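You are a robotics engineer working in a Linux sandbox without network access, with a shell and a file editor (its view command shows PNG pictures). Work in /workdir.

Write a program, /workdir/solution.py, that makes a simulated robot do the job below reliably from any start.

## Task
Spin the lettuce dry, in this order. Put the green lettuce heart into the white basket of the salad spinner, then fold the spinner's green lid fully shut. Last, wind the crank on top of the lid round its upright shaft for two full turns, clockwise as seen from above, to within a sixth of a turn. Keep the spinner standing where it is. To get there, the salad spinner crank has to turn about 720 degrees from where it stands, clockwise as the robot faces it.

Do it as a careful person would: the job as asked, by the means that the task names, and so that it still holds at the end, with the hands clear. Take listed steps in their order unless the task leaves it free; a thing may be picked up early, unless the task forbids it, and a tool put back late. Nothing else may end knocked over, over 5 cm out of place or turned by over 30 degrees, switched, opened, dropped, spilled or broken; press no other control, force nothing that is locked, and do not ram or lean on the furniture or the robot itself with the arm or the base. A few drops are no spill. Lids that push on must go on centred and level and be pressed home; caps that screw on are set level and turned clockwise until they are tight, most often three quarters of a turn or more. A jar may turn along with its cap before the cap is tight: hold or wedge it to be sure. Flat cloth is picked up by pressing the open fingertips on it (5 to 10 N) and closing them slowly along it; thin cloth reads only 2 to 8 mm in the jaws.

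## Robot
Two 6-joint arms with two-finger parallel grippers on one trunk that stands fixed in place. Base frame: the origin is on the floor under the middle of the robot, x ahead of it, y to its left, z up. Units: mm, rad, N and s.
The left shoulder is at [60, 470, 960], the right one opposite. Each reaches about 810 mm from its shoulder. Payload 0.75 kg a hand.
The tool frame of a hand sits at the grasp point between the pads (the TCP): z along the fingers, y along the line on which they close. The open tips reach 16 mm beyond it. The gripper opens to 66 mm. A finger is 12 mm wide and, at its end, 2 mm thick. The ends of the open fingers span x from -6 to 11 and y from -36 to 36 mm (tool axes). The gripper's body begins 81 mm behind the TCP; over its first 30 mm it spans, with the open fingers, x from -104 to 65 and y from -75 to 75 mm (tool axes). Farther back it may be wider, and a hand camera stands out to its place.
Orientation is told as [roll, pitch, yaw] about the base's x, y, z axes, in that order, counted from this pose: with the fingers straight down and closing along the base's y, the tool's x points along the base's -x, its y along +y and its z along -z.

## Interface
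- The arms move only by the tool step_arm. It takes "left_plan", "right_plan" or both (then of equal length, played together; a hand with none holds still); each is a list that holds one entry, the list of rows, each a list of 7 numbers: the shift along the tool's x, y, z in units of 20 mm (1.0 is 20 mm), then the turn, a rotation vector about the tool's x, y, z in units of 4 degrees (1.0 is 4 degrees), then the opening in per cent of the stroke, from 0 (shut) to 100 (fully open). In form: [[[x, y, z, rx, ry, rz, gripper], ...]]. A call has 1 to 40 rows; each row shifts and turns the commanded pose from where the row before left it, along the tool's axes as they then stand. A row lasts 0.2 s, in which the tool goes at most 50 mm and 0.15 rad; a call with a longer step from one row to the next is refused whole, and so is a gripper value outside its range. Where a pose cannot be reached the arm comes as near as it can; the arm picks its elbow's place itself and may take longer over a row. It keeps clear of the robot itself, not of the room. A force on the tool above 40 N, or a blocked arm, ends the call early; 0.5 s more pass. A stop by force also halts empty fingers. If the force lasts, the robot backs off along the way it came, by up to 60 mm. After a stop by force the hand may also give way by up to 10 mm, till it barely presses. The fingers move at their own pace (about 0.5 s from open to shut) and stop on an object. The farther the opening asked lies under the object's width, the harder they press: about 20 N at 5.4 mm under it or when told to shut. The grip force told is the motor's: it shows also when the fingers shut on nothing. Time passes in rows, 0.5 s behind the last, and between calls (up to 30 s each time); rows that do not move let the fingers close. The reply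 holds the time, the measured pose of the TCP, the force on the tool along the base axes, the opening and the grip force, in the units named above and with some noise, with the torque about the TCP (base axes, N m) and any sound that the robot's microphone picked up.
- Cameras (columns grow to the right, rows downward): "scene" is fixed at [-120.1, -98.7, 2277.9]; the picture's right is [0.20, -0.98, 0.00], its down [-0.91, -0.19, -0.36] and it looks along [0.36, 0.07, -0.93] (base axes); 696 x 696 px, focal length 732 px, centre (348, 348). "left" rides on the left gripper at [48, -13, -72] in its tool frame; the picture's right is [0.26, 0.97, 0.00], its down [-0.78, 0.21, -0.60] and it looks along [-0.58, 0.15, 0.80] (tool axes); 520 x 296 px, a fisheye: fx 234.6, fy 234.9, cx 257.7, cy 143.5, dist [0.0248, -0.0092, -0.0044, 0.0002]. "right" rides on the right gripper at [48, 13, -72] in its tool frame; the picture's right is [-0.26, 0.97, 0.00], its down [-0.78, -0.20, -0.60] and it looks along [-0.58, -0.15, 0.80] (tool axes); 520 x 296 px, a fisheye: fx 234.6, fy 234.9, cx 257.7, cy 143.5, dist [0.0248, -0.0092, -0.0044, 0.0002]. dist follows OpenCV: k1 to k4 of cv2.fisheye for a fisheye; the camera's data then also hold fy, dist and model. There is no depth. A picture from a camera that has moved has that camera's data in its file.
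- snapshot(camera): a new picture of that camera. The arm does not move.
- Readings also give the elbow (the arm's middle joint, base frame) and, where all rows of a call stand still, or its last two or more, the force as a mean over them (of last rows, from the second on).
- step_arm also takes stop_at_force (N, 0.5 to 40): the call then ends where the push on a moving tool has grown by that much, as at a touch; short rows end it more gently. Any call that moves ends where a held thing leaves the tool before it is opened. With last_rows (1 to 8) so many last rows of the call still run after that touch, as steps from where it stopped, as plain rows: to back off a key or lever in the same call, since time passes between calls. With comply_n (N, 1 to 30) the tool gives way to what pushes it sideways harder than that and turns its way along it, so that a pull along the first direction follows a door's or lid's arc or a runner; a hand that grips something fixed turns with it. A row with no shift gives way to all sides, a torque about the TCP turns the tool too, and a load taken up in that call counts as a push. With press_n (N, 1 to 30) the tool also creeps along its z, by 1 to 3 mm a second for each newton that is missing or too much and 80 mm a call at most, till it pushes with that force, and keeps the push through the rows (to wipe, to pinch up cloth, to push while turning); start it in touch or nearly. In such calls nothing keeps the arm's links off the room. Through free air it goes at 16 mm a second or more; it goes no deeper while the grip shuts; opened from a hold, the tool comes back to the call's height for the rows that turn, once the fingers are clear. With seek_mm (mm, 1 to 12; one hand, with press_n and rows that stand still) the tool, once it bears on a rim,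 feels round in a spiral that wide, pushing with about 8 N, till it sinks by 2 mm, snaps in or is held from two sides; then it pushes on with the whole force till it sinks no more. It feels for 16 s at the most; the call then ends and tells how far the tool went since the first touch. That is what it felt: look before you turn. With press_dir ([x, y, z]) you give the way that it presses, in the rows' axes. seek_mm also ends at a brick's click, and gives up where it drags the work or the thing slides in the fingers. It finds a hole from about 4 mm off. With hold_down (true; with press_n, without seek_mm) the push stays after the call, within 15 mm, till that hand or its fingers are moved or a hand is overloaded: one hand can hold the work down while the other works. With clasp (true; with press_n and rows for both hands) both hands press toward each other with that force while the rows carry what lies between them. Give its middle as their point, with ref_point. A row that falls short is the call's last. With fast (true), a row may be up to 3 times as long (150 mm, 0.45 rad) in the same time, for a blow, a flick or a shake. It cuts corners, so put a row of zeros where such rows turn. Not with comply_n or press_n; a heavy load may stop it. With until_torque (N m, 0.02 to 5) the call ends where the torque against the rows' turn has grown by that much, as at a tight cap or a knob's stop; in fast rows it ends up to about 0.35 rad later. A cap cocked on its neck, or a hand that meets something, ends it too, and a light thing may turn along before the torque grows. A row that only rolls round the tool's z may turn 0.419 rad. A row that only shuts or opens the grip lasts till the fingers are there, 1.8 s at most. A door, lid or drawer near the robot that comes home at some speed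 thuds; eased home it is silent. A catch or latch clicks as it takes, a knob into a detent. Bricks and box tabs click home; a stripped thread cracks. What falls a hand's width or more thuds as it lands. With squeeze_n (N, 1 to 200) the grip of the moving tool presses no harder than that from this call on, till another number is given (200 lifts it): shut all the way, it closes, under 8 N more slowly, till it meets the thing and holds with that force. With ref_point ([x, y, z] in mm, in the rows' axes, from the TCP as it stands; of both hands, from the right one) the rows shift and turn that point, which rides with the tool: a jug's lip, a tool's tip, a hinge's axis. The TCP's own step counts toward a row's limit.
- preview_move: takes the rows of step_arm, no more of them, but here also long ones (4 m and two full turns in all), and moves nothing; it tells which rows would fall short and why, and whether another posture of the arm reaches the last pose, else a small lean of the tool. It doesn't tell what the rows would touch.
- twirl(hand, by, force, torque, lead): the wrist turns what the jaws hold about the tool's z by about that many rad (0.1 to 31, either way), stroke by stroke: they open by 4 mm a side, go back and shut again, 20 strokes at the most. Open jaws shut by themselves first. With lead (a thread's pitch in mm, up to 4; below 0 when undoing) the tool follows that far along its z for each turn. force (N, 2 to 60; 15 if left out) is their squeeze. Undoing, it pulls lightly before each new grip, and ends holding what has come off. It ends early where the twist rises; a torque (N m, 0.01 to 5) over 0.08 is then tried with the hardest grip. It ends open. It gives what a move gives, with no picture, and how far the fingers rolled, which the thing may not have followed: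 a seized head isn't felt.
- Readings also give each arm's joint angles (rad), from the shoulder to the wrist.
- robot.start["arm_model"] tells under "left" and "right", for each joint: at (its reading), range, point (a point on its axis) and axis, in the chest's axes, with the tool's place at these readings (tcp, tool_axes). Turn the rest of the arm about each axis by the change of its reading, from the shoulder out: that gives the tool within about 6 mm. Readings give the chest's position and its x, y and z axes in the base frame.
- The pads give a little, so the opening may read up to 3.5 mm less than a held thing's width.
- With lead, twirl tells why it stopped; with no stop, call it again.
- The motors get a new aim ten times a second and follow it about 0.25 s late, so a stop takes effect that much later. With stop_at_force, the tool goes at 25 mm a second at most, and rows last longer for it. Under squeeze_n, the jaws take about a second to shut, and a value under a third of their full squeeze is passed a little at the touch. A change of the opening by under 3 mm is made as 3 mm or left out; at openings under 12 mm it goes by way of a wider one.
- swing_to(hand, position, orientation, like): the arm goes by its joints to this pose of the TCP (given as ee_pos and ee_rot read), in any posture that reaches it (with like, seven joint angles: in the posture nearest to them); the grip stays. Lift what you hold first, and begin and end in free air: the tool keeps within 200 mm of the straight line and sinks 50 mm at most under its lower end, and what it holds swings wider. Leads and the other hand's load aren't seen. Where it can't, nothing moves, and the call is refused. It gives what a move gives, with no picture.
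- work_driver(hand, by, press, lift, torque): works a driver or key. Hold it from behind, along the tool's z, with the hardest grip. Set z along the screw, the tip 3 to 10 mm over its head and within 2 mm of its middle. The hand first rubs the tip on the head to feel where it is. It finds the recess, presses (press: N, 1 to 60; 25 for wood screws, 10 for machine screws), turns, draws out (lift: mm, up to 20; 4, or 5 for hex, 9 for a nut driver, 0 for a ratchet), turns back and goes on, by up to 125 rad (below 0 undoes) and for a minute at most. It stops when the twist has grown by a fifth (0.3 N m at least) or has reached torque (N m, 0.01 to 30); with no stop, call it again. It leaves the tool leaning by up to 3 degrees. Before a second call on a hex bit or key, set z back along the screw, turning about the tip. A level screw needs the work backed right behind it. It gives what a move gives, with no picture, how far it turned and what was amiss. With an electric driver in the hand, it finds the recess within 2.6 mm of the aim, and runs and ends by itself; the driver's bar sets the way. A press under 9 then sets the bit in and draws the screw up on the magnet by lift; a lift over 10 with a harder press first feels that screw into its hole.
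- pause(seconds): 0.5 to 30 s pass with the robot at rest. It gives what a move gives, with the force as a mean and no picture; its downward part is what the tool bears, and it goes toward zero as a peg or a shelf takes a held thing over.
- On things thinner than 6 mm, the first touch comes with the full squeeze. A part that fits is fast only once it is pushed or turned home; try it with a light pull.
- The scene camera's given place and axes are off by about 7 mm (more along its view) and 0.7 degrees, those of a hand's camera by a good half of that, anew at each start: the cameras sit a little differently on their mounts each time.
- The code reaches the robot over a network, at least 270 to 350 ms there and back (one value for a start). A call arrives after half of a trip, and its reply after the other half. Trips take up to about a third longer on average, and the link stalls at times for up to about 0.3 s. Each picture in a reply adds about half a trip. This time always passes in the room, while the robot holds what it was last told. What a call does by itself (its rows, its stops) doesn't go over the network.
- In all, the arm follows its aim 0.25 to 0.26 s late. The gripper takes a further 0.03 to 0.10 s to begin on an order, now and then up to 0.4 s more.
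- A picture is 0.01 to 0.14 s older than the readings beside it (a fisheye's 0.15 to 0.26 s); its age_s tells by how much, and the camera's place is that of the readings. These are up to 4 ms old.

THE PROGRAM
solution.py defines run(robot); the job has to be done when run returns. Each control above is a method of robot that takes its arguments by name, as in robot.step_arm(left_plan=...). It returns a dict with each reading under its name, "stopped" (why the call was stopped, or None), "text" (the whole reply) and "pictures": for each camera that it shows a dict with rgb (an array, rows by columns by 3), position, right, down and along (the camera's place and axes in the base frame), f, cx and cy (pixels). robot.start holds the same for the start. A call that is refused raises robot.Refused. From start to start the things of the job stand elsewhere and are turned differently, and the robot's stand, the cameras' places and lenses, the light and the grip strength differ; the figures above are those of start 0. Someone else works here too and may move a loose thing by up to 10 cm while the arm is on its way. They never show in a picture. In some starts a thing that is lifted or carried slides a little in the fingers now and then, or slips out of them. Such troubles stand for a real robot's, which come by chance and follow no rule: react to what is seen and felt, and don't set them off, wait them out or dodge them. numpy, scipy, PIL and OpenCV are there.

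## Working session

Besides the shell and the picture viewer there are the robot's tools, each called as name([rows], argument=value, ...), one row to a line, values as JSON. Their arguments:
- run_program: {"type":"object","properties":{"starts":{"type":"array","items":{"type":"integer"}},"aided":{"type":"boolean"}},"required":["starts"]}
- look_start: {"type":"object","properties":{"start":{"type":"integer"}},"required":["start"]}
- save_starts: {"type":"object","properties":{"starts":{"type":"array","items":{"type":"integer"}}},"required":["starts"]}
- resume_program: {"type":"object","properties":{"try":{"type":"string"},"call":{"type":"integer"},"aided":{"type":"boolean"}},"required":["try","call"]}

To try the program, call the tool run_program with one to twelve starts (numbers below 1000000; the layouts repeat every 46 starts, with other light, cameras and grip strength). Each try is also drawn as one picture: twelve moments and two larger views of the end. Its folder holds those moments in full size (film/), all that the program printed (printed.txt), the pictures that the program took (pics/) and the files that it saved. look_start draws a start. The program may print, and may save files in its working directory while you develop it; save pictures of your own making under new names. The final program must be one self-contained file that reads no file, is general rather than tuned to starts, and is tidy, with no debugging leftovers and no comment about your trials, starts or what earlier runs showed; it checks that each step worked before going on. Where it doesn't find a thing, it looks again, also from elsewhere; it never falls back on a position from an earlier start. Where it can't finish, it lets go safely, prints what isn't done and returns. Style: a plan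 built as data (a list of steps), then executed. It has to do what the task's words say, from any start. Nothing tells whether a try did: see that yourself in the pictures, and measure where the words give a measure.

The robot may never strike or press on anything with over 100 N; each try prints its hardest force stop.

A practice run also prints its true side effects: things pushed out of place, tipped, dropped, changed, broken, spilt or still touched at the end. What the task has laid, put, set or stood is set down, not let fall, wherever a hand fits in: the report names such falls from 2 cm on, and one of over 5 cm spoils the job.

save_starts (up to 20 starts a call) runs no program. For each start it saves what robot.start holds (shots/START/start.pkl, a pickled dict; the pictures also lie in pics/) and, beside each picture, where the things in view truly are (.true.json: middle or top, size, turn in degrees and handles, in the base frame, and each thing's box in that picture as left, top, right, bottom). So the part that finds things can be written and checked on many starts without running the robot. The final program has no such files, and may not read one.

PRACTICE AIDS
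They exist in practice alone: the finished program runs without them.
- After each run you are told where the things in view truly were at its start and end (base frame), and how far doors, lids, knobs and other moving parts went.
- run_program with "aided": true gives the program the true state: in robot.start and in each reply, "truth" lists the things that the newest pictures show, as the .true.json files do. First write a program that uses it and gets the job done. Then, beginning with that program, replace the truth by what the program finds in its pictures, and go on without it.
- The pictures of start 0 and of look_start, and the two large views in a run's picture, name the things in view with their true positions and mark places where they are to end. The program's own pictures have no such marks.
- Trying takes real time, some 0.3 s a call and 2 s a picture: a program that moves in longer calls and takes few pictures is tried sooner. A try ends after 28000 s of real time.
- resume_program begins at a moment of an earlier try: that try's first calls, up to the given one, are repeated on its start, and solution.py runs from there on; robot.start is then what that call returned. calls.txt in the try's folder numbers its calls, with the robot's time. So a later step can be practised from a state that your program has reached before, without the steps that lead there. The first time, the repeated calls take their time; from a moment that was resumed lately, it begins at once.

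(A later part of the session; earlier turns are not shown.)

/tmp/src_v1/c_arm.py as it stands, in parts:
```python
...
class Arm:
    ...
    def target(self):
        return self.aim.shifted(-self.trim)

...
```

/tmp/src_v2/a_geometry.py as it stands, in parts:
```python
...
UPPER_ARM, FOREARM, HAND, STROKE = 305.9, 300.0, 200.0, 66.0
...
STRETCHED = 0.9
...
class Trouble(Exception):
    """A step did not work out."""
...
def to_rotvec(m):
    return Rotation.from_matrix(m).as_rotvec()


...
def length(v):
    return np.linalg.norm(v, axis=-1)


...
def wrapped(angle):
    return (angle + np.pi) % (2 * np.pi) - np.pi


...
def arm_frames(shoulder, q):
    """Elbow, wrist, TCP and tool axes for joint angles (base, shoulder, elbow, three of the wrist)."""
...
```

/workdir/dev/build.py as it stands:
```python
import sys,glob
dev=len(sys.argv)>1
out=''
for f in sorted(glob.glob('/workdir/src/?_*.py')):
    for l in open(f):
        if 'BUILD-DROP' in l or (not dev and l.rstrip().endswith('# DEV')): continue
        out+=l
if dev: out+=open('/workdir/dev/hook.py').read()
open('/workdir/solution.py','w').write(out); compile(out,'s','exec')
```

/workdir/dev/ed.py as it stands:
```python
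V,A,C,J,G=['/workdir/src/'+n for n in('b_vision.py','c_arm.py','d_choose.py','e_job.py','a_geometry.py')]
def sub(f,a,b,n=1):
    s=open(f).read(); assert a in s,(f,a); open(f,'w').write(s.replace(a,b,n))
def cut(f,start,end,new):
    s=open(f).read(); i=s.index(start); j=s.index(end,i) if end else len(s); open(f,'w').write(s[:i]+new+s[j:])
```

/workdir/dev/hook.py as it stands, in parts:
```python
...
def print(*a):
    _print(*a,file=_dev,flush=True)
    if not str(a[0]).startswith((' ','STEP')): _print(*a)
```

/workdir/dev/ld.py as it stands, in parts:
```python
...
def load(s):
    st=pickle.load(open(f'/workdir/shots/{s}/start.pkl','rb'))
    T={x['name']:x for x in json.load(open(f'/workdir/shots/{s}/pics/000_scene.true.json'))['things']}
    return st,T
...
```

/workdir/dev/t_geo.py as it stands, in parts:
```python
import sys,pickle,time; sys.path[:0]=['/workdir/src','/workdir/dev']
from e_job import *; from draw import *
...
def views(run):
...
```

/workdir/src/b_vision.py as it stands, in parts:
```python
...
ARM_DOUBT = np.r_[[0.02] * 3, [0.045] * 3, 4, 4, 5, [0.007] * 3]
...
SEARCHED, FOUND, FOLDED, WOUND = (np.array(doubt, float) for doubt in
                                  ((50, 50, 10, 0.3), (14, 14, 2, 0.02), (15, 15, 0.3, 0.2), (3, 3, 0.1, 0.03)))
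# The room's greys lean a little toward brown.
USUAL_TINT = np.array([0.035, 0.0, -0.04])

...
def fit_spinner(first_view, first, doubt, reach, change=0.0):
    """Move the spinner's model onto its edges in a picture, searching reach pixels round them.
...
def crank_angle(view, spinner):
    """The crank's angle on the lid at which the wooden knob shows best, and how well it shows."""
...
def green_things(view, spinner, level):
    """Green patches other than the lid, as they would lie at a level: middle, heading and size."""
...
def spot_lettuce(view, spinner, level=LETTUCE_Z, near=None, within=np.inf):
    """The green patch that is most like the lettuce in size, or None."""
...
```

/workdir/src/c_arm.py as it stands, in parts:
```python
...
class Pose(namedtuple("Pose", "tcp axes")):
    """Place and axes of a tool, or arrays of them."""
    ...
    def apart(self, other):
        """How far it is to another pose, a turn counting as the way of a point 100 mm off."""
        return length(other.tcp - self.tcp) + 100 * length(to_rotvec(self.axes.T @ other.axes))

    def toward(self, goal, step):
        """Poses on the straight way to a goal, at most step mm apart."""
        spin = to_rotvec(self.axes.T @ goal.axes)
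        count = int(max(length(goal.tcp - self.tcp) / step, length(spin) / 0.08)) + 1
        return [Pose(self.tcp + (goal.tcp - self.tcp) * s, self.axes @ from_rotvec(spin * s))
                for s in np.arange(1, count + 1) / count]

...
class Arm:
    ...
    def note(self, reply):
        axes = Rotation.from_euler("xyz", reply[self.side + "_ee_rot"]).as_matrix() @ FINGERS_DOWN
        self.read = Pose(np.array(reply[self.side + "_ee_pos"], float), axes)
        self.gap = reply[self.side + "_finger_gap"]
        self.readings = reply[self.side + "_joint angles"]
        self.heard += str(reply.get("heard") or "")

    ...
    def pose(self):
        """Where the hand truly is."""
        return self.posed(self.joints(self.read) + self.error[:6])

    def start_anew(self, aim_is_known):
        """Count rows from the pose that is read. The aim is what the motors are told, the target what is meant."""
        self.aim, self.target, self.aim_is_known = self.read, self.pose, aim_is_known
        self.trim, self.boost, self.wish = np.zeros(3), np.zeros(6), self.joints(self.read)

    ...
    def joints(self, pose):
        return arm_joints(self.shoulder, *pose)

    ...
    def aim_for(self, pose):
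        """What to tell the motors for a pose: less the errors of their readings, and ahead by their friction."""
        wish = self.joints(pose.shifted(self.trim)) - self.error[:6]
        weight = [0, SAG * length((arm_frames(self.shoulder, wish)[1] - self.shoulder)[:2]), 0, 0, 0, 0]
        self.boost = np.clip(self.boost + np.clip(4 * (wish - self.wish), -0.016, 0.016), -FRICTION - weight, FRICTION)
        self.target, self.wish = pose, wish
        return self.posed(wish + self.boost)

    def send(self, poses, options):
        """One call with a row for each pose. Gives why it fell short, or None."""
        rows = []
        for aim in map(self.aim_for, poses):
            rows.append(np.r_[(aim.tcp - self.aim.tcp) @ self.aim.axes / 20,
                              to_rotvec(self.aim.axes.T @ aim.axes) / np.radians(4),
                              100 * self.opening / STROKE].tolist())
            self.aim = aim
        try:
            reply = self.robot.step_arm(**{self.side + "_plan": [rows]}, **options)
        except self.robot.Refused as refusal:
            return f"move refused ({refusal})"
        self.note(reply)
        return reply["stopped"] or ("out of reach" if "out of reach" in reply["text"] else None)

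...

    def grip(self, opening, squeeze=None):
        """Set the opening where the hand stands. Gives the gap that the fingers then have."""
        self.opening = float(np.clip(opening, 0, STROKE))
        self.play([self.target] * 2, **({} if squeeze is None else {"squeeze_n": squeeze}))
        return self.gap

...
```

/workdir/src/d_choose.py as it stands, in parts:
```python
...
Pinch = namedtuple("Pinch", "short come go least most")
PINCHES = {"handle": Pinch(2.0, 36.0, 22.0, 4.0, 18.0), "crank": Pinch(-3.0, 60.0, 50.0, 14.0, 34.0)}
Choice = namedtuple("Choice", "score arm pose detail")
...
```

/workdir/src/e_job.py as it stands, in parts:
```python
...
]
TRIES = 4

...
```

```bash
cd /workdir && for s in 21 22 27; do echo == $s; sed -n '/STEP fold/,/STEP wind/p' runs/013_start$s/dev.txt | cut -c1-170; done; grep -v truth runs/013_start22/moves.txt | sed -n '22,52p' | cut -c1-150
```

```text
== 21
STEP fold the lid shut
  lid right handle 24
  seen right [-1.2 -2.  -0.6] -0.0 [  0.75   0.86 134.  ] 5 dq [-0.4 -0.2  1.  -0.9 -0.5 -2.2] [-3.9  5.6  6.7]
  seen right [-0.6 -0.5  0. ] -0.1 [ 0.69  0.   36.  ] 1 dq [-0.3 -0.   1.1 -0.9 -0.5 -2. ] [-3.6  5.9  6.1]
  ! 40 ['stopped in row 2 (right hand): the held thing left the tool; the commanded pose is now the measured one']
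fold the lid shut: right arm: stopped in row 2 (right hand): the held thing left the tool; the commanded pose is now the measured one
STEP find the spinner
STEP find the lettuce
STEP share out the work between the hands
STEP pick up the lettuce
STEP pass the lettuce to the hand that fits into the basket
STEP set the lettuce down in the basket
STEP fold the lid shut
  lid right handle 24
      lid 94.4 0.1 [431.0, 24.0, 806.0] 58.0 0
  seen right [-6.  -8.  -0.2] 0.3 [  0.82   0.84 119.  ] 1 dq [-0.4 -0.   1.1 -1.  -0.5 -2. ] [-3.6  6.   6. ]
      lid 94.4 0.1 [431.0, 24.0, 806.0] 58.0 0
  seen right [-0.  -0.4  0.1] -0.1 [ 0.69  0.   36.  ] 1 dq [-0.3  0.1  1.2 -1.  -0.5 -1.8] [-3.5  6.1  5.9]
  fold 77.0 [-1.1  1.5 -3.5] 9.4
      lid 77.5 0.1 [431.0, 25.0, 806.0] 58.0 0
  fold 56.0 [-1.8  1.1 -2.4] 9.8
      lid 56.8 0.2 [432.0, 22.0, 806.0] 60.0 0
  fold 38.0 [-0.7 -0.9  1.3] 9.8
      lid 39.7 0.2 [435.0, 19.0, 806.0] 60.0 0
  fold 20.0 [ 1.4 -0.8  2.7] 9.8
      lid 21.8 0.2 [435.0, 19.0, 806.0] 60.0 0
  fold 4.0 [ 2.2 -3.4 -0.7] 9.8
      lid 5.4 0.2 [435.0, 18.0, 806.0] 60.0 0
  shut  0 [ 2.5 -3.2 -1.1] 9.8
  ! 66 ['heard: click']
  shut click 4 [ 2.5 -3.2 -4.7] 9.8
STEP wind the crank two turns clockwise
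STEP fold the lid shut
STEP wind the crank two turns clockwise
STEP fold the lid shut
STEP wind the crank two turns clockwise
STEP fold the lid shut
STEP wind the crank two turns clockwise
== 22
STEP fold the lid shut
  lid left handle 20
  seen left [3.1 0.3 0.2] -0.4 [  0.87   0.88 192.  ] 5 dq [-0.3  0.6  0.5 -2.6 -2.2 -3.4] [-0.7 -1.   3.1]
  seen left [1.3 2.6 0.5] -0.4 [  0.85   0.98 209.  ] 6 dq [ 0.5  0.7 -0.3 -2.5 -0.6 -3. ] [-4.2  0.4  7.4]
  seen left [ 0.6  1.6 -0.8] -0.1 [  0.63   0.82 125.  ] 7 dq [ 0.9 -0.1 -0.2 -2.5  0.1 -2.6] [-6.4  3.1 10.5]
  seen left [-0.1  0.5  0.1] -0.0 [ 0.81  0.96 68.  ] 2 dq [ 1.1 -0.2  0.1 -2.4  0.1 -2.5] [-5.8  3.8 10.9]
fold the lid shut: the fingers missed the handle
STEP find the spinner
STEP find the lettuce
STEP share out the work between the hands
STEP pick up the lettuce
STEP pass the lettuce to the hand that fits into the basket
STEP set the lettuce down in the basket
STEP fold the lid shut
  lid left handle 20
  seen left [12.5  7.8 -0.4] -0.2 [  0.89   0.94 186.  ] 2 dq [ 1.1 -0.3  0.2 -2.5  0.1 -2.5] [-5.7  3.9 10.9]
  seen left [-0.5 -0.4  0.2] -0.1 [ 0.74  0.96 63.  ] 2 dq [ 1.3 -0.3  0.3 -2.5  0.2 -2.3] [-5.5  3.9 11. ]
fold the lid shut: the fingers missed the handle
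STEP find the spinner
STEP find the lettuce
STEP share out the work between the hands
STEP pick up the lettuce
STEP pass the lettuce to the hand that fits into the basket
STEP set the lettuce down in the basket
STEP fold the lid shut
  lid left handle 20
  seen left [11.7  8.3 -1. ] -0.1 [  0.89   0.97 173.  ] 3 dq [ 1.2 -0.4  0.2 -2.7  0.2 -2.3] [-5.1  4.  10.8]
  seen left [ 0.8 -1.5  0.5] -0.1 [ 0.82  0.96 67.  ] 2 dq [ 1.3 -0.2  0.2 -2.7  0.3 -2.2] [-4.5  4.4 10.7]
  fold 77.0 [ 1.3  0.2 -3.2] 6.8
      lid 76.7 0.2 [358.0, 45.0, 806.0] -80.0 0
  fold 56.0 [ 3.   1.2 -4.3] 6.5
      lid 55.8 0.2 [358.0, 45.0, 806.0] -80.0 0
  fold 38.0 [1.7 1.2 3.2] 6.8
      lid 39.6 0.3 [354.0, 40.0, 807.0] -83.0 0
  fold 20.0 [0.2 1.2 2.7] 6.8
      lid 21.3 0.3 [353.0, 39.0, 806.0] -82.0 0
  fold 4.0 [-0.6 -0.  -0.5] 6.5
      lid 5.2 0.3 [352.0, 39.0, 806.0] -81.0 0
  shut  0 [-0.6  0.2  0.7] 6.5
  ! 79 ['heard: click']
  shut click 4 [-0.8  0.1 -2.4] 6.5
STEP wind the crank two turns clockwise
== 27
STEP fold the lid shut
  lid right handle 21
  seen right [ 0.3 -0.3  0.3] -0.0 [  0.75   0.98 196.  ] 2 dq [ 0.2 -0.1 -0.1 -2.7  3.  -3.3] [-1.2 -5.2  2.6]
  seen right [0.3 0.2 0.7] -0.0 [ 0.89  0.94 79.  ] 1 dq [ 0.1 -0.  -0.1 -2.6  3.2 -3.3] [-1.  -5.1  2.4]
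fold the lid shut: the fingers missed the handle
STEP find the spinner
STEP find the lettuce
STEP share out the work between the hands
STEP pick up the lettuce
STEP pass the lettuce to the hand that fits into the basket
STEP set the lettuce down in the basket
STEP fold the lid shut
  lid right handle 19
  seen right [-15.5 -18.2  -0.1] -0.3 [  0.93   0.87 175.  ] 3 dq [ 0.2 -0.  -0.1 -2.5  3.2 -3.3] [-0.9 -5.2  2.6]
  seen right [0.7 0.2 0.5] 0.0 [ 0.7  1.  65. ] 1 dq [ 0.2  0.1 -0.1 -2.5  3.2 -3.2] [-0.3 -5.1  2.1]
  fold 77.0 [ 0.7  0.5 -6.6] 6.5
      lid 75.9 0.1 [373.0, -71.0, 806.0] -96.0 0
  fold 56.0 [ 3.5  0.2 -4.8] 6.8
      lid 55.6 0.2 [373.0, -71.0, 806.0] -95.0 0
  fold 38.0 [ 1.3 -2.   0.5] 7.2
      lid 38.9 0.2 [369.0, -66.0, 807.0] -91.0 0
  fold 20.0 [ 2.3 -3.5  5.7] 7.6
      lid 21.5 0.2 [369.0, -67.0, 806.0] -92.0 0
  fold 4.0 [-0.6 -1.4  1. ] 7.2
      lag -9.0 crank 0.3 h 15.0 [368.0, -66.0, 806.0] -93.0 est -96.0
  ! 62 ['heard: click']
  shut click 0 [-0.8  0.1  0.8] 7.2
STEP wind the crank two turns clockwise
32 t92.9 left step_arm n29 [ 399.4  196.8 1163.2] miss [-2.  -1.7 -1.4] F[10.6, -8.9, 7.6] gap 66.0 []
34 t102.5 left step_arm n40 [ 416.8  242.  1082.1] miss [-0.3  1.2  0.6] F[1.7, -0.6, 5.2] gap 66.0 []
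35 t109.9 left step_arm n33 [448.  311.7 946.9] miss [0.6 0.6 2. ] F[3.2, -0.5, 6.0] gap 66.0 []
37 t119.6 left step_arm n40 [ 428.5  158.8 1182.6] miss [-1.5 -0.4 -1.9] F[-12.7, 8.9, -10.9] gap 36.0 []
38 t123.0 left step_arm n13 [ 444.9   90.6 1195.4] miss [-2.5 -1.2 -2.4] F[-13.4, 17.1, -16.5] gap 36.0 []
40 t125.2 left step_arm n4 [ 472.5   78.9 1159.6] miss [-0.4  0.4 -1.3] F[2.3, -3.7, 7.6] gap 36.0 []
41 t126.8 left step_arm n4 [ 487.3   70.6 1138.6] miss [-0.6  0.3 -0.3] F[0.1, -1.5, 6.3] gap 36.4 []
42 t128.9 left step_arm n2 [ 486.6   68.5 1134.8] miss [-1.4 -1.8 -4.2] F[-1.6, 0.5, 5.1] gap 22.1 []
43 t130.1 left step_arm n2 [ 487.8   68.6 1134.6] miss [-0.2 -1.7 -4.3] F[4.3, -6.6, 9.2] gap 36.4 []
44 t132.1 left step_arm n6 [ 446.1   89.5 1193.9] miss [-1.3 -2.8 -4.1] F[0.2, 1.1, -8.2] gap 36.0 []
45 t133.3 left step_arm n2 [ 447.3   95.  1202.4] miss [-0.1  2.7  4.5] F[-8.1, 9.3, -13.8] gap 36.0 []
46 t138.3 left step_arm n20 [ 298.5  469.9 1158.8] miss [-1.8 -0.2  0.6] F[10.6, -0.4, 11.0] gap 36.0 []
48 t143.8 left step_arm n15 [ 375.   258.6 1119. ] miss [-2.  -0.9 -0.6] F[-13.5, 5.8, -7.7] gap 36.0 []
50 t148.0 left step_arm n12 [ 447.1   95.4 1196.5] miss [-3.3 -1.2 -3.3] F[-13.9, 17.5, -15.1] gap 36.0 []
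52 t150.2 left step_arm n4 [ 472.6   81.1 1159.1] miss [-0.4 -0.1 -2.8] F[-3.4, 2.3, 3.0] gap 36.0 []
53 t151.8 left step_arm n4 [ 486.3   72.  1137.4] miss [-0.5 -0.3 -1.8] F[-0.6, 1.4, 3.6] gap 36.0 []
54 t153.7 left step_arm n2 [ 484.9   70.3 1133.8] miss [-1.9 -2.1 -5.4] F[-13.4, 12.6, -1.9] gap 20.7 []
55 t155.1 left step_arm n2 [ 486.5   71.4 1133.7] miss [-0.3 -0.9 -5.4] F[-8.1, 8.5, -4.1] gap 35.7 []
56 t156.9 left step_arm n5 [ 448.9   92.7 1195.5] miss [-1.1 -3.4 -4.5] F[0.9, 0.1, -8.9] gap 35.7 []
57 t158.1 left step_arm n2 [ 449.8   98.5 1203.6] miss [-0.2  2.4  3.6] F[-9.8, 9.6, -14.2] gap 35.7 []
58 t163.2 left step_arm n20 [ 299.3  469.5 1159.7] miss [-1.  -0.6  1.5] F[11.4, -1.5, 9.8] gap 35.7 []
60 t171.9 left step_arm n31 [ 320.4  174.  1159.5] miss [-2.9 -1.6 -1.7] F[-3.4, 11.3, -8.2] gap 35.7 []
62 t177.0 left step_arm n16 [ 443.4   89.4 1195.2] miss [-0.6 -1.  -2.6] F[-14.3, 17.3, -16.7] gap 35.7 []
64 t179.2 left step_arm n4 [ 470.7   76.9 1159.3] miss [-0.7 -1.2 -1.7] F[0.1, -0.7, 4.9] gap 35.7 []
65 t180.9 left step_arm n4 [ 486.1   70.8 1135.1] miss [-1.1 -0.9 -3.6] F[-4.3, 5.1, 0.4] gap 35.7 []
66 t182.1 left step_arm n2 [ 486.9   71.1 1137.6] miss [-0.3 -0.6 -1.2] F[-17.9, 19.4, -13.9] gap 36.0 []
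67 t184.5 left step_arm n2 [ 487.5   71.5 1137.1] miss [ 0.2 -0.2 -1.7] F[-13.8, 16.9, -6.6] gap 7.1 []
68 t186.8 left step_arm n7 [ 407.8   56.6 1127.1] miss [ 1.3  0.2 -3.2] F[12.3, -17.6, 8.1] gap 6.8 []
70 t189.4 left step_arm n7 [ 323.9   41.2 1084.8] miss [ 3.   1.2 -4.3] F[9.3, -19.4, 2.5] gap 6.5 []
72 t191.9 left step_arm n6 [ 265.1   30.4 1034. ] miss [1.7 1.2 3.2] F[3.8, -2.1, 2.1] gap 6.8 []
74 t194.4 left step_arm n6 [226.5  23.3 960. ] miss [0.2 1.2 2.7] F[2.5, -1.1, 6.3] gap 6.8 []
```

```bash
cd /workdir && cat > dev/t_creep.py <<'EOF'
import sys,glob,pickle; sys.path[:0]=['/workdir/src']
from a_geometry import *
np.set_printoptions(legacy='1.25',suppress=True,linewidth=170,precision=1)
rows=[]
for f in glob.glob('/workdir/runs/01[23]*/moves.pkl'):
    M=pickle.load(open(f,'rb'))
    for a,b in zip(M,M[1:]):
        if a['side']!=b['side'] or a['odd'] or b['odd']: continue
        if np.abs(b['cmd'][-1]-b['cmd'][0]).max()>1e-4: continue
        if b['grip']>1 and a['grip']<1 or a['grip']>1 and b['grip']<1: kind='touch'
        else: kind='free'
        last=a['cmd'][-1]-a['cmd'][-2]
        z=lambda q:arm_frames(np.zeros(3),q)[2]
        rows.append((kind,np.r_[z(a['cmd'][-1])[2]-z(a['cmd'][-2])[2],z(b['read'])-z(a['read'])],1000*last,1000*(b['read']-a['read']),1000*(b['read']-b['cmd'][-1])))
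for kind in('free','touch'):
    R=[r for r in rows if r[0]==kind]; A=np.array([r[1] for r in R]); L,D,E=(np.array([r[i] for r in R]) for i in(2,3,4))
    print(kind,len(R))
    for lo,hi in((-99,-2),(-2,2),(2,99)):
        m=(A[:,0]>lo)&(A[:,0]<=hi)
        if m.sum(): print('  last dz',lo,hi,m.sum(),'creep',A[m,1:].mean(0),A[m,1:].std(0))
    for j in range(6):
        print('  j',j,*[f"{n}: n{m.sum()} creep {D[m,j].mean():.1f}±{D[m,j].std():.1f} end {E[m,j].mean():.1f}±{E[m,j].std():.1f} |" for n,m in(('neg',L[:,j]<-2),('still',abs(L[:,j])<=2),('pos',L[:,j]>2)) if m.sum()])
EOF
python3 dev/t_creep.py; grep -v truth runs/013_start21/moves.txt | sed -n '24,33p' | cut -c1-150
```

```text
free 82
  last dz -99 -2 44 creep [ 0.  -0.1 -2. ] [0.5 0.8 1.7]
  last dz -2 2 38 creep [-0.1 -0.1 -0.8] [0.6 0.5 1.3]
  j 0 neg: n12 creep -0.5±0.5 end 1.7±2.9 | still: n65 creep -0.1±1.1 end 0.1±2.3 | pos: n5 creep 0.1±0.4 end -1.7±1.2 |
  j 1 still: n30 creep 1.2±2.8 end 12.6±15.2 | pos: n52 creep 2.1±2.9 end 6.6±8.6 |
  j 2 neg: n19 creep -4.3±6.0 end -2.2±14.1 | still: n32 creep 1.6±7.6 end -3.4±8.3 | pos: n31 creep 5.5±4.7 end -4.9±7.3 |
  j 3 neg: n6 creep -0.5±0.6 end 8.7±9.6 | still: n65 creep 0.2±2.3 end 1.7±8.2 | pos: n11 creep 1.2±0.9 end -2.8±10.0 |
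  j 4 neg: n42 creep -4.4±4.5 end 4.8±6.8 | still: n31 creep -1.4±6.2 end 3.5±6.4 | pos: n9 creep 2.3±3.2 end 6.2±8.3 |
  j 5 neg: n8 creep -0.8±1.3 end 3.4±3.1 | still: n65 creep 0.0±1.8 end -0.3±3.9 | pos: n9 creep 1.0±2.2 end -3.9±5.1 |
touch 49
  last dz -99 -2 31 creep [-0.4 -0.5 -2.5] [1.2 1.1 1.4]
  last dz -2 2 18 creep [ 0.6 -0.1 -1. ] [0.8 1.  1.9]
  j 0 neg: n10 creep -0.9±1.5 end 1.0±3.4 | still: n31 creep -0.3±1.7 end -0.8±4.0 | pos: n8 creep 2.4±1.7 end -1.5±3.6 |
  j 1 neg: n1 creep -4.1±0.0 end 36.6±0.0 | still: n14 creep 1.1±3.6 end 9.3±7.4 | pos: n34 creep 4.0±3.8 end 4.4±7.0 |
  j 2 neg: n11 creep -3.8±9.4 end -5.3±7.3 | still: n26 creep 1.8±6.9 end -3.4±6.7 | pos: n12 creep 4.5±3.4 end -5.2±5.8 |
  j 3 neg: n7 creep -4.8±4.3 end 6.2±9.4 | still: n34 creep 0.6±4.2 end -2.5±8.1 | pos: n8 creep 0.9±2.7 end 6.4±10.5 |
  j 4 neg: n32 creep -3.6±3.6 end 4.1±5.1 | still: n14 creep -0.1±5.7 end 7.0±5.9 | pos: n3 creep 2.7±12.7 end 11.4±5.1 |
  j 5 neg: n7 creep 2.6±8.4 end 1.1±6.2 | still: n35 creep -0.6±4.6 end 0.8±5.8 | pos: n7 creep 3.3±3.6 end -0.5±6.6 |
35 t80.8 right step_arm n9 [ 263.4   61.8 1176. ] miss [-0.6  2.2 -6.8] F[-3.7, -21.3, -10.1] gap 38.2 []
37 t83.0 right step_arm n4 [ 297.6   76.4 1148.9] miss [-1.2  2.4 -6.7] F[-5.3, -20.9, -9.3] gap 35.1 []
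38 t84.3 right step_arm n2 [ 298.6   73.7 1155.3] miss [-0.1 -0.4 -0.3] F[-4.5, -23.1, -11.8] gap 35.1 []
39 t86.0 right step_arm n4 [ 320.4   82.3 1138.2] miss [ 0.6 -0.6 -1.3] F[-6.2, -22.6, -9.0] gap 35.1 []
40 t89.2 right step_arm n2 [ 323.6   82.5 1137.1] miss [ 3.8 -0.4 -2.4] F[-3.8, -22.1, -7.3] gap 9.4 ['stopped in row 2 (right hand): the held thing l
41 t90.8 right step_arm n2 [ 324.9   82.6 1136.9] miss [ 1.3  0.1 -0.2] F[2.4, 12.9, 7.8] gap 35.5 []
42 t92.6 right step_arm n5 [ 265.8   56.4 1187.1] miss [-1.3 -2.4  6.7] F[3.1, 24.0, 10.1] gap 35.5 []
43 t93.9 right step_arm n2 [ 266.9   56.3 1187.4] miss [-0.3 -2.5  7. ] F[-0.1, 3.4, 0.9] gap 35.5 []
44 t95.0 right swing_to n0 [ 266.5   57.9 1182.9] miss [-0.6 -1.   2.5] F[0.1, -2.8, 1.8] gap 35.5 []
45 t100.2 right step_arm n21 [ 299.6 -471.2 1156.1] miss [-1.3 -1.4 -2.2] F[4.3, 0.3, 6.1] gap 35.5 []
```

```bash
cd /workdir && cat > /tmp/e3.py <<'EOF'
import sys; sys.path.insert(0,'/workdir/dev')
from ed import *
cut(A,'    def send(','    def grip(','''    def rows_to(self, pose):
        """The rows that take the aim on to a pose: one, unless the step is too long for a row."""
        rows = []
        for aim in self.aim.toward(self.aim_for(pose), 48, 0.145):
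            rows.append(np.r_[(aim.tcp - self.aim.tcp) @ self.aim.axes / 20,
                              to_rotvec(self.aim.axes.T @ aim.axes) / np.radians(4),
                              100 * self.opening / STROKE].tolist())
            self.aim = aim
        return rows

    def send(self, poses, options):
        """Run through the poses in as few calls as may be. Gives a fault, if any, and the poses from that call on."""
        rows = [(row, pose) for pose in poses for row in self.rows_to(pose)]
        for first in range(0, len(rows), 40):
            try:
                reply = self.robot.step_arm(**{self.side + "_plan": [[row for row, _ in rows[first:first + 40]]]}, **options)
                self.note(reply)
                fault = reply["stopped"] or ("out of reach" if "out of reach" in reply["text"] else None)
            except self.robot.Refused as refusal:
                fault = f"move refused ({refusal})"
            if fault:
                return fault, [pose for _, pose in rows[first:]]
        return None, []

    def play(self, poses, **options):
        """Run through the poses, a row each. Raises Trouble where the arm stops or falls short.

        The friction of a stretched arm alone can read as 40 N: from such a stop it goes on, more slowly.
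        """
        for _ in range(5):
            fault, poses = self.send(poses, options)
            if not fault:
                return
            self.start_anew(False)
            if "force" not in fault or self.joints(self.pose)[2] > STRETCHED:
                break
            nearest = np.argmin([self.pose.apart(pose) for pose in poses[:40]])
            marks = [self.pose] + poses[nearest:]
            poses = [pose for start, goal in zip(marks, marks[1:]) for pose in start.toward(goal, 12)]
        raise Trouble(f"{self.side} arm: {fault}")

    def line(self, goal, step=15.0):
        self.play(self.target.toward(goal, step))

    def reach(self, goal, step=15.0):
        """Go straight to a pose and let the soft joints settle, then make up for their sag."""
        self.play(self.target.toward(goal, step) + [goal] * 3)
        miss = goal.tcp - self.pose.tcp
        if length(miss) > 2.5:
            self.trim = np.clip(self.trim + 0.8 * miss, -25, 25)
            self.play([goal] * 3)

''')
cut(A,'    def toward(','        return [Pose(self.tcp + (goal','''    def toward(self, goal, step, swing=0.08):
        """Poses on the straight way to a goal, at most step mm and swing rad apart."""
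        spin = to_rotvec(self.axes.T @ goal.axes)
        count = int(max(length(goal.tcp - self.tcp) / step, length(spin) / swing)) + 1
''')
sub(C,'Pinch(2.0, 36.0, 22.0, 4.0, 18.0)','Pinch(4.0, 31.0, 22.0, 4.0, 16.0)')
sub(J,'TRIES = 4','TRIES = 6')
EOF
python3 /tmp/e3.py; cat dev/t_scene.py | head -30; cat > dev/t_colour.py <<'EOF'
import sys,glob; sys.path[:0]=['/workdir/src','/workdir/dev']
import b_vision
from t_geo import *
for name,tint in(('off',None),('.065',[.065,0,-.075]),('.035',[.035,0,-.04]),('0',[0,0,0])):
    if tint is None: keep=b_vision.colour_cast; b_vision.colour_cast=lambda rgb:np.ones(3)
    else: b_vision.colour_cast=keep; b_vision.USUAL_TINT=np.array(tint,float)
    out=[]
    for run in sorted(glob.glob('/workdir/runs/01[23]*')):
        L,S,K,F=[],[],[],[]
        for d,cam,v,sp,seen in views(run):
            T={t['name']:t for t in d['truth'] or []}
            if seen and sp.lid:
                f=fit_spinner(v,sp,np.diag(np.r_[FOUND,ARM_DOUBT*.1]**2),4); S.append(f[2:4])
            elif sp.lid and 'lettuce heart' in T and T['lettuce heart']['centre'][2]<768 and not len(d['load'][cam]):
                c=np.array(T['lettuce heart']['centre'],float)
                if length(c-v.position)<260:
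                    t=spot_lettuce(v,sp,near=c,within=60); L.append([0,0,99] if t is None else np.r_[t.size,length((t.middle-c)[:2])])
                    F.append(len(green_things(v,sp,768))-1)
            elif sp.lid==0 and seen and v.position[2]>1030 and 'salad spinner crank' in T:
                a,s=crank_angle(v,sp); K.append([s,abs(np.degrees(wrapped(a-np.radians(T['salad spinner crank']['now']))))])
        out.append((run[-12:],np.min(L,0)[:2].round() if L else None,np.max(L,0).round() if L else None,sum(F),np.mean(S,0).round(2),np.min(S,0).round(2),(np.min(K,0)[0].round(2),np.max(K,0)[1].round()) if K else None))
    print(name)
    for o in out: print('  ',*o)
EOF
time python3 dev/t_colour.py
```

```text
from draw import *; import time,os
np.set_printoptions(legacy='1.25',suppress=True,linewidth=200)
for s in [int(a) for a in sys.argv[1:]] or range(36):
    st,T=load(s); tp=true_pose(T); t=time.time(); v=View(st['pictures']['scene'])
    g=search_spinner(v,LID_OPEN); f=fit_spinner(v,g,np.diag(SEARCHED**2),10); sp=f.spinner; L=spot_lettuce(v,replace(sp,at=sp.at*[1,1,0]))
    g0=search_spinner(v,0.); f0=fit_spinner(v,g0,np.diag(SEARCHED**2),10)
    print(s,'err',(sp.at-[*tp[:2],0]).round(),round(np.degrees(wrapped(sp.yaw-tp[2])),1),np.round(f[2:5],2),'shut',np.round(f0[2:5],2),'let',L and ((L.middle-T['lettuce heart']['centre']).round()[:2],round(np.degrees(L.heading))%180,L.size.round()),round(time.time()-t,1))
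off
   /012_start10 [71. 44.] [76. 45.  7.] 0 [0.71 0.96] [0.  0.9] (1.32, 4.0)
   /012_start24 [79. 47.] [81. 50. 10.] 0 [0.88 0.89] [0.68 0.75] (1.02, 5.0)
   /012_start31 [72. 44.] [75. 44. 11.] 0 [0.72 0.83] [0.4  0.65] (0.8, 10.0)
   s/012_start6 [78. 47.] [79. 49.  9.] 0 [0.75 0.85] [0.1 0.5] (0.86, 3.0)
   s/012_start7 [80. 49.] [81. 49. 10.] 0 [0.82 0.81] [0.5  0.55] (0.7, 4.0)
   s/012_start9 [75. 46.] [76. 47.  8.] 1 [0.84 0.83] [0.45 0.7 ] (1.3, 3.0)
   /013_start11 [0. 0.] [50. 29. 99.] 39 [0.55 0.96] [0.42 0.9 ] None
   /013_start13 [73. 44.] [76. 45. 16.] 0 [0.76 0.72] [0.3  0.35] (1.17, 4.0)
   /013_start18 [73. 44.] [76. 45.  6.] 5 [0.78 0.9 ] [0.45 0.45] (1.33, 4.0)
   /013_start21 [73. 44.] [77. 46.  8.] 1 [0.67 0.63] [0.15 0.  ] (1.35, 0.0)
   /013_start22 [80. 48.] [81. 49.  5.] 0 [0.78 0.91] [0.62 0.8 ] (1.28, 4.0)
   /013_start27 [75. 44.] [76. 45. 10.] 0 [0.73 0.96] [0.15 0.86] (1.27, 2.0)
   /013_start33 [81. 50.] [81. 50. 11.] 0 [0.77 0.88] [0.45 0.67] (1.18, 3.0)
   s/013_start5 [74. 43.] [74. 44.  4.] 0 [0.55 0.73] [0.4  0.51] (0.88, 3.0)
.065
   /012_start10 [71. 44.] [76. 45.  7.] 0 [0.7  0.95] [0.   0.89] (1.28, 4.0)
   /012_start24 [79. 47.] [82. 50. 10.] 0 [0.87 0.89] [0.68 0.78] (1.13, 5.0)
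   /012_start31 [72. 43.] [74. 43. 12.] 0 [0.72 0.81] [0.4  0.63] (0.9, 10.0)
   s/012_start6 [77. 47.] [78. 48.  9.] 0 [0.74 0.85] [0.1 0.5] (0.85, 3.0)
   s/012_start7 [80. 49.] [81. 49. 10.] 0 [0.81 0.79] [0.5  0.49] (0.72, 4.0)
   s/012_start9 [75. 46.] [76. 46.  8.] 1 [0.85 0.83] [0.45 0.7 ] (1.31, 3.0)
   /013_start11 [74. 43.] [78. 51. 10.] 2 [0.86 0.95] [0.76 0.83] None
   /013_start13 [73. 44.] [76. 45. 16.] 0 [0.77 0.72] [0.3  0.35] (1.23, 4.0)
   /013_start18 [73. 44.] [77. 45.  6.] 3 [0.78 0.89] [0.45 0.45] (1.3, 4.0)
   /013_start21 [73. 44.] [76. 45.  8.] 0 [0.62 0.65] [0.15 0.  ] (1.13, 0.0)
   /013_start22 [78. 47.] [79. 48.  5.] 0 [0.73 0.91] [0.42 0.8 ] (1.21, 4.0)
   /013_start27 [75. 44.] [76. 45. 10.] 0 [0.73 0.96] [0.15 0.86] (1.29, 2.0)
   /013_start33 [81. 50.] [82. 50. 11.] 0 [0.77 0.88] [0.45 0.66] (1.13, 3.0)
   s/013_start5 [74. 44.] [75. 44.  4.] 0 [0.63 0.72] [0.4  0.45] (0.86, 3.0)
.035
   /012_start10 [71. 45.] [77. 45.  7.] 1 [0.71 0.93] [0.   0.87] (1.25, 4.0)
   /012_start24 [80. 47.] [82. 50. 10.] 0 [0.88 0.88] [0.7  0.74] (1.08, 5.0)
   /012_start31 [72. 43.] [75. 44. 11.] 0 [0.73 0.81] [0.4  0.63] (0.85, 10.0)
   s/012_start6 [77. 47.] [78. 48.  9.] 0 [0.73 0.83] [0.1 0.5] (0.85, 3.0)
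   s/012_start7 [81. 49.] [81. 50. 10.] 0 [0.81 0.77] [0.5  0.41] (0.76, 4.0)
   s/012_start9 [75. 46.] [76. 47.  8.] 1 [0.84 0.82] [0.45 0.7 ] (1.27, 3.0)
   /013_start11 [75. 43.] [79. 52. 10.] 2 [0.8  0.93] [0.65 0.78] None
   /013_start13 [74. 44.] [77. 45. 16.] 0 [0.77 0.73] [0.3  0.35] (1.17, 4.0)
   /013_start18 [74. 44.] [77. 46.  6.] 3 [0.79 0.88] [0.45 0.45] (1.26, 4.0)
   /013_start21 [73. 44.] [77. 46.  8.] 0 [0.65 0.61] [0.15 0.  ] (1.05, 0.0)
   /013_start22 [79. 48.] [80. 49.  5.] 0 [0.76 0.91] [0.57 0.78] (1.14, 4.0)
   /013_start27 [75. 45.] [77. 46. 10.] 0 [0.73 0.96] [0.15 0.84] (1.24, 2.0)
   /013_start33 [81. 50.] [82. 51. 12.] 0 [0.79 0.87] [0.45 0.63] (1.07, 3.0)
   s/013_start5 [75. 44.] [77. 44.  4.] 2 [0.67 0.67] [0.4 0.4] (0.83, 3.0)
0
   /012_start10 [71. 45.] [77. 46.  7.] 5 [0.71 0.93] [0.   0.86] (1.2, 2.0)
   /012_start24 [80. 48.] [82. 51. 10.] 0 [0.87 0.87] [0.67 0.78] (1.04, 5.0)
   /012_start31 [73. 44.] [75. 44. 11.] 1 [0.73 0.82] [0.4  0.59] (0.73, 10.0)
   s/012_start6 [78. 47.] [79. 49.  9.] 0 [0.73 0.82] [0.1 0.5] (0.82, 3.0)
   s/012_start7 [81. 50.] [82. 50. 10.] 0 [0.8  0.76] [0.5  0.44] (0.78, 4.0)
   s/012_start9 [76. 46.] [77. 47.  7.] 3 [0.82 0.82] [0.4 0.7] (1.23, 3.0)
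   /013_start11 [75. 44.] [79. 52. 10.] 7 [0.72 0.92] [0.61 0.75] None
   /013_start13 [74. 44.] [78. 46. 16.] 1 [0.77 0.72] [0.3  0.35] (1.04, 4.0)
   /013_start18 [74. 45.] [78. 46.  6.] 7 [0.77 0.88] [0.45 0.45] (1.22, 4.0)
   /013_start21 [74. 45.] [78. 46.  8.] 2 [0.66 0.58] [0.15 0.  ] (0.96, 2.0)
   /013_start22 [80. 48.] [81. 49.  5.] 0 [0.79 0.92] [0.66 0.82] (1.07, 4.0)
   /013_start27 [76. 45.] [78. 46. 10.] 0 [0.72 0.96] [0.15 0.87] (1.2, 2.0)
   /013_start33 [82. 50.] [82. 51. 12.] 0 [0.76 0.88] [0.45 0.64] (1.01, 2.0)
   s/013_start5 [75. 45.] [77. 45.  4.] 2 [0.7  0.66] [0.4  0.36] (0.8, 5.0)
real	0m53.824s
user	0m53.705s
sys	0m0.292s
```

```bash
cd /workdir && sed -i 's/USUAL_TINT = np.array(\[0.035, 0.0, -0.04\])/USUAL_TINT = np.array([0.055, 0.0, -0.065])/' src/b_vision.py && cd dev && python3 t_scene.py | cut -c1-150; cd .. && python3 dev/build.py dev
```

```text
0 err [-6. 13.  7.] 0.6 [  0.93   1.   212.  ] shut [ 0.23  0.2  28.  ] let (array([-3., 17.]), 14, array([81., 46.])) 0.8
1 err [ 2. -9. 15.] 0.3 [  0.85   1.   217.  ] shut [ 0.28  0.   30.  ] let (array([ 2., -8.]), 16, array([80., 50.])) 0.8
2 err [-2. 15.  7.] 0.6 [  0.84   0.84 193.  ] shut [ 0.22  0.   23.  ] let (array([ 2., 29.]), 15, array([80., 47.])) 0.8
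3 err [ 5. -8. 14.] 0.0 [  0.8    0.99 212.  ] shut [ 0.22  0.   23.  ] let (array([-31.,   5.]), 61, array([83., 50.])) 0.8
4 err [-6. 15. -2.] 0.3 [  0.73   0.78 134.  ] shut [ 0.35  0.25 42.  ] let (array([-9., 19.]), 13, array([78., 45.])) 0.7
5 err [-10.  11.   1.] 0.1 [  0.72   0.74 170.  ] shut [ 0.14  0.2  19.  ] let (array([-11.,  19.]), 15, array([78., 49.])) 0.7
6 err [-7.  6.  7.] -0.3 [  0.89   0.96 215.  ] shut [ 0.17  0.   18.  ] let (array([-9., 16.]), 15, array([80., 48.])) 0.8
7 err [5. 3. 4.] -0.3 [  0.94   0.96 218.  ] shut [ 0.21  0.   22.  ] let (array([ 4., 12.]), 15, array([82., 51.])) 0.7
8 err [ 9. -2. 12.] -0.0 [  0.81   0.84 190.  ] shut [0.07 0.   7.  ] let (array([-9.,  5.]), 15, array([80., 47.])) 0.7
9 err [-6. -5.  6.] -0.3 [  0.73   0.91 193.  ] shut [ 0.18  0.   19.  ] let (array([ -6., -14.]), 24, array([52., 11.])) 0.8
10 err [-2. -2. 20.] -0.2 [  0.76   1.   208.  ] shut [ 0.15  0.05 17.  ] let (array([-21.,  14.]), 18, array([81., 47.])) 0.7
11 err [ 9. -0.  7.] -0.6 [  0.97   0.95 221.  ] shut [ 0.2  0.  21. ] let (array([8., 7.]), 14, array([79., 46.])) 0.7
12 err [8. 1. 0.] 0.2 [  0.97   0.96 222.  ] shut [ 0.19  0.   20.  ] let (array([ 9., 12.]), 15, array([81., 48.])) 0.7
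13 err [14. -4. 15.] 0.4 [  0.82   0.96 209.  ] shut [ 0.18  0.   19.  ] let (array([8., 1.]), 16, array([80., 49.])) 0.8
14 err [ 3.  7. 16.] -0.2 [  0.92   0.91 198.  ] shut [ 0.16  0.15 20.  ] let (array([6., 7.]), 12, array([80., 46.])) 0.7
15 err [12.  5.  5.] -0.2 [  0.85   0.9  202.  ] shut [ 0.2  0.  21. ] let (array([11., 19.]), 14, array([79., 47.])) 0.8
16 err [11.  0. -4.] -0.2 [  0.88   0.85 199.  ] shut [ 0.15  0.   16.  ] let (array([11.,  5.]), 14, array([80., 47.])) 0.8
17 err [12.  4.  9.] 0.2 [  0.95   0.99 227.  ] shut [ 0.2   0.05 22.  ] let (array([ 7., 11.]), 16, array([82., 51.])) 0.7
18 err [-12.   6.   6.] 1.3 [  0.85   0.99 214.  ] shut [ 0.15  0.1  18.  ] let (array([-32.,   7.]), 144, array([44., 24.])) 0.7
19 err [ 10. -17.  -2.] -0.9 [  0.96   0.93 206.  ] shut [ 0.17  0.1  20.  ] let (array([  6., -16.]), 13, array([82., 46.])) 0.7
20 err [-12.  -4.   7.] -0.6 [  0.97   0.96 220.  ] shut [ 0.12  0.   13.  ] let (array([-21.,  19.]), 14, array([79., 47.])) 0.7
21 err [ 8. -3. 12.] -0.4 [  0.84   0.9  203.  ] shut [ 0.18  0.   19.  ] let (array([-14.,  32.]), 15, array([80., 48.])) 0.8
22 err [-11.  -6.   7.] 0.1 [  0.73   0.96 200.  ] shut [ 0.15  0.   16.  ] let (array([-10.,   8.]), 15, array([80., 47.])) 0.8
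23 err [-6.  7. -1.] -0.6 [  0.97   0.91 213.  ] shut [ 0.2  0.  21. ] let (array([-7., 17.]), 15, array([78., 47.])) 0.7
24 err [-4.  0.  0.] -0.5 [  0.96   0.96 222.  ] shut [ 0.23  0.   24.  ] let (array([-15.,  30.]), 15, array([79., 48.])) 0.7
25 err [1. 1. 4.] 0.2 [  0.76   0.97 192.  ] shut [ 0.23  0.1  26.  ] let (array([ 1., 15.]), 15, array([81., 50.])) 0.7
26 err [ 18. -23.  11.] 1.3 [  0.84   0.98 206.  ] shut [ 0.16  0.05 18.  ] let (array([20., -7.]), 15, array([82., 50.])) 0.7
27 err [ 7. 10. -3.] -0.3 [  0.96   0.98 224.  ] shut [ 0.19  0.   20.  ] let (array([ 6., 18.]), 15, array([79., 47.])) 0.7
28 err [8. 6. 3.] -0.5 [  0.95   0.94 203.  ] shut [ 0.19  0.1  22.  ] let (array([ 9., 10.]), 13, array([80., 46.])) 0.7
29 err [-9. -3. -2.] -0.2 [  0.93   0.92 208.  ] shut [ 0.17  0.   18.  ] let (array([-12.,   5.]), 15, array([80., 48.])) 0.7
30 err [-8.  2. 17.] -0.3 [  0.91   0.92 199.  ] shut [ 0.22  0.25 28.  ] let (array([-1.,  7.]), 15, array([81., 47.])) 0.7
31 err [ 3.  2. 18.] 0.8 [  0.49   0.71 145.  ] shut [ 0.2  0.1 23. ] let (array([-10.,   9.]), 29, array([64., 32.])) 0.8
32 err [-23.  -1.  -1.] 0.7 [  0.8    0.86 192.  ] shut [ 0.24  0.   25.  ] let (array([-30.,   6.]), 16, array([77., 48.])) 0.8
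33 err [ -2. -12.   4.] 0.1 [  0.98   0.94 221.  ] shut [ 0.18  0.   19.  ] let (array([-4., -6.]), 14, array([81., 48.])) 0.7
34 err [  6.  -9. -17.] 0.8 [  0.74   0.94 197.  ] shut [ 0.23  0.   24.  ] let (array([ 8., -0.]), 14, array([79., 47.])) 0.7
35 err [  0. -26.  18.] -0.8 [  0.6    0.89 181.  ] shut [ 0.18  0.15 22.  ] let (array([ -9., -29.]), 16, array([80., 50.])) 0.7
```

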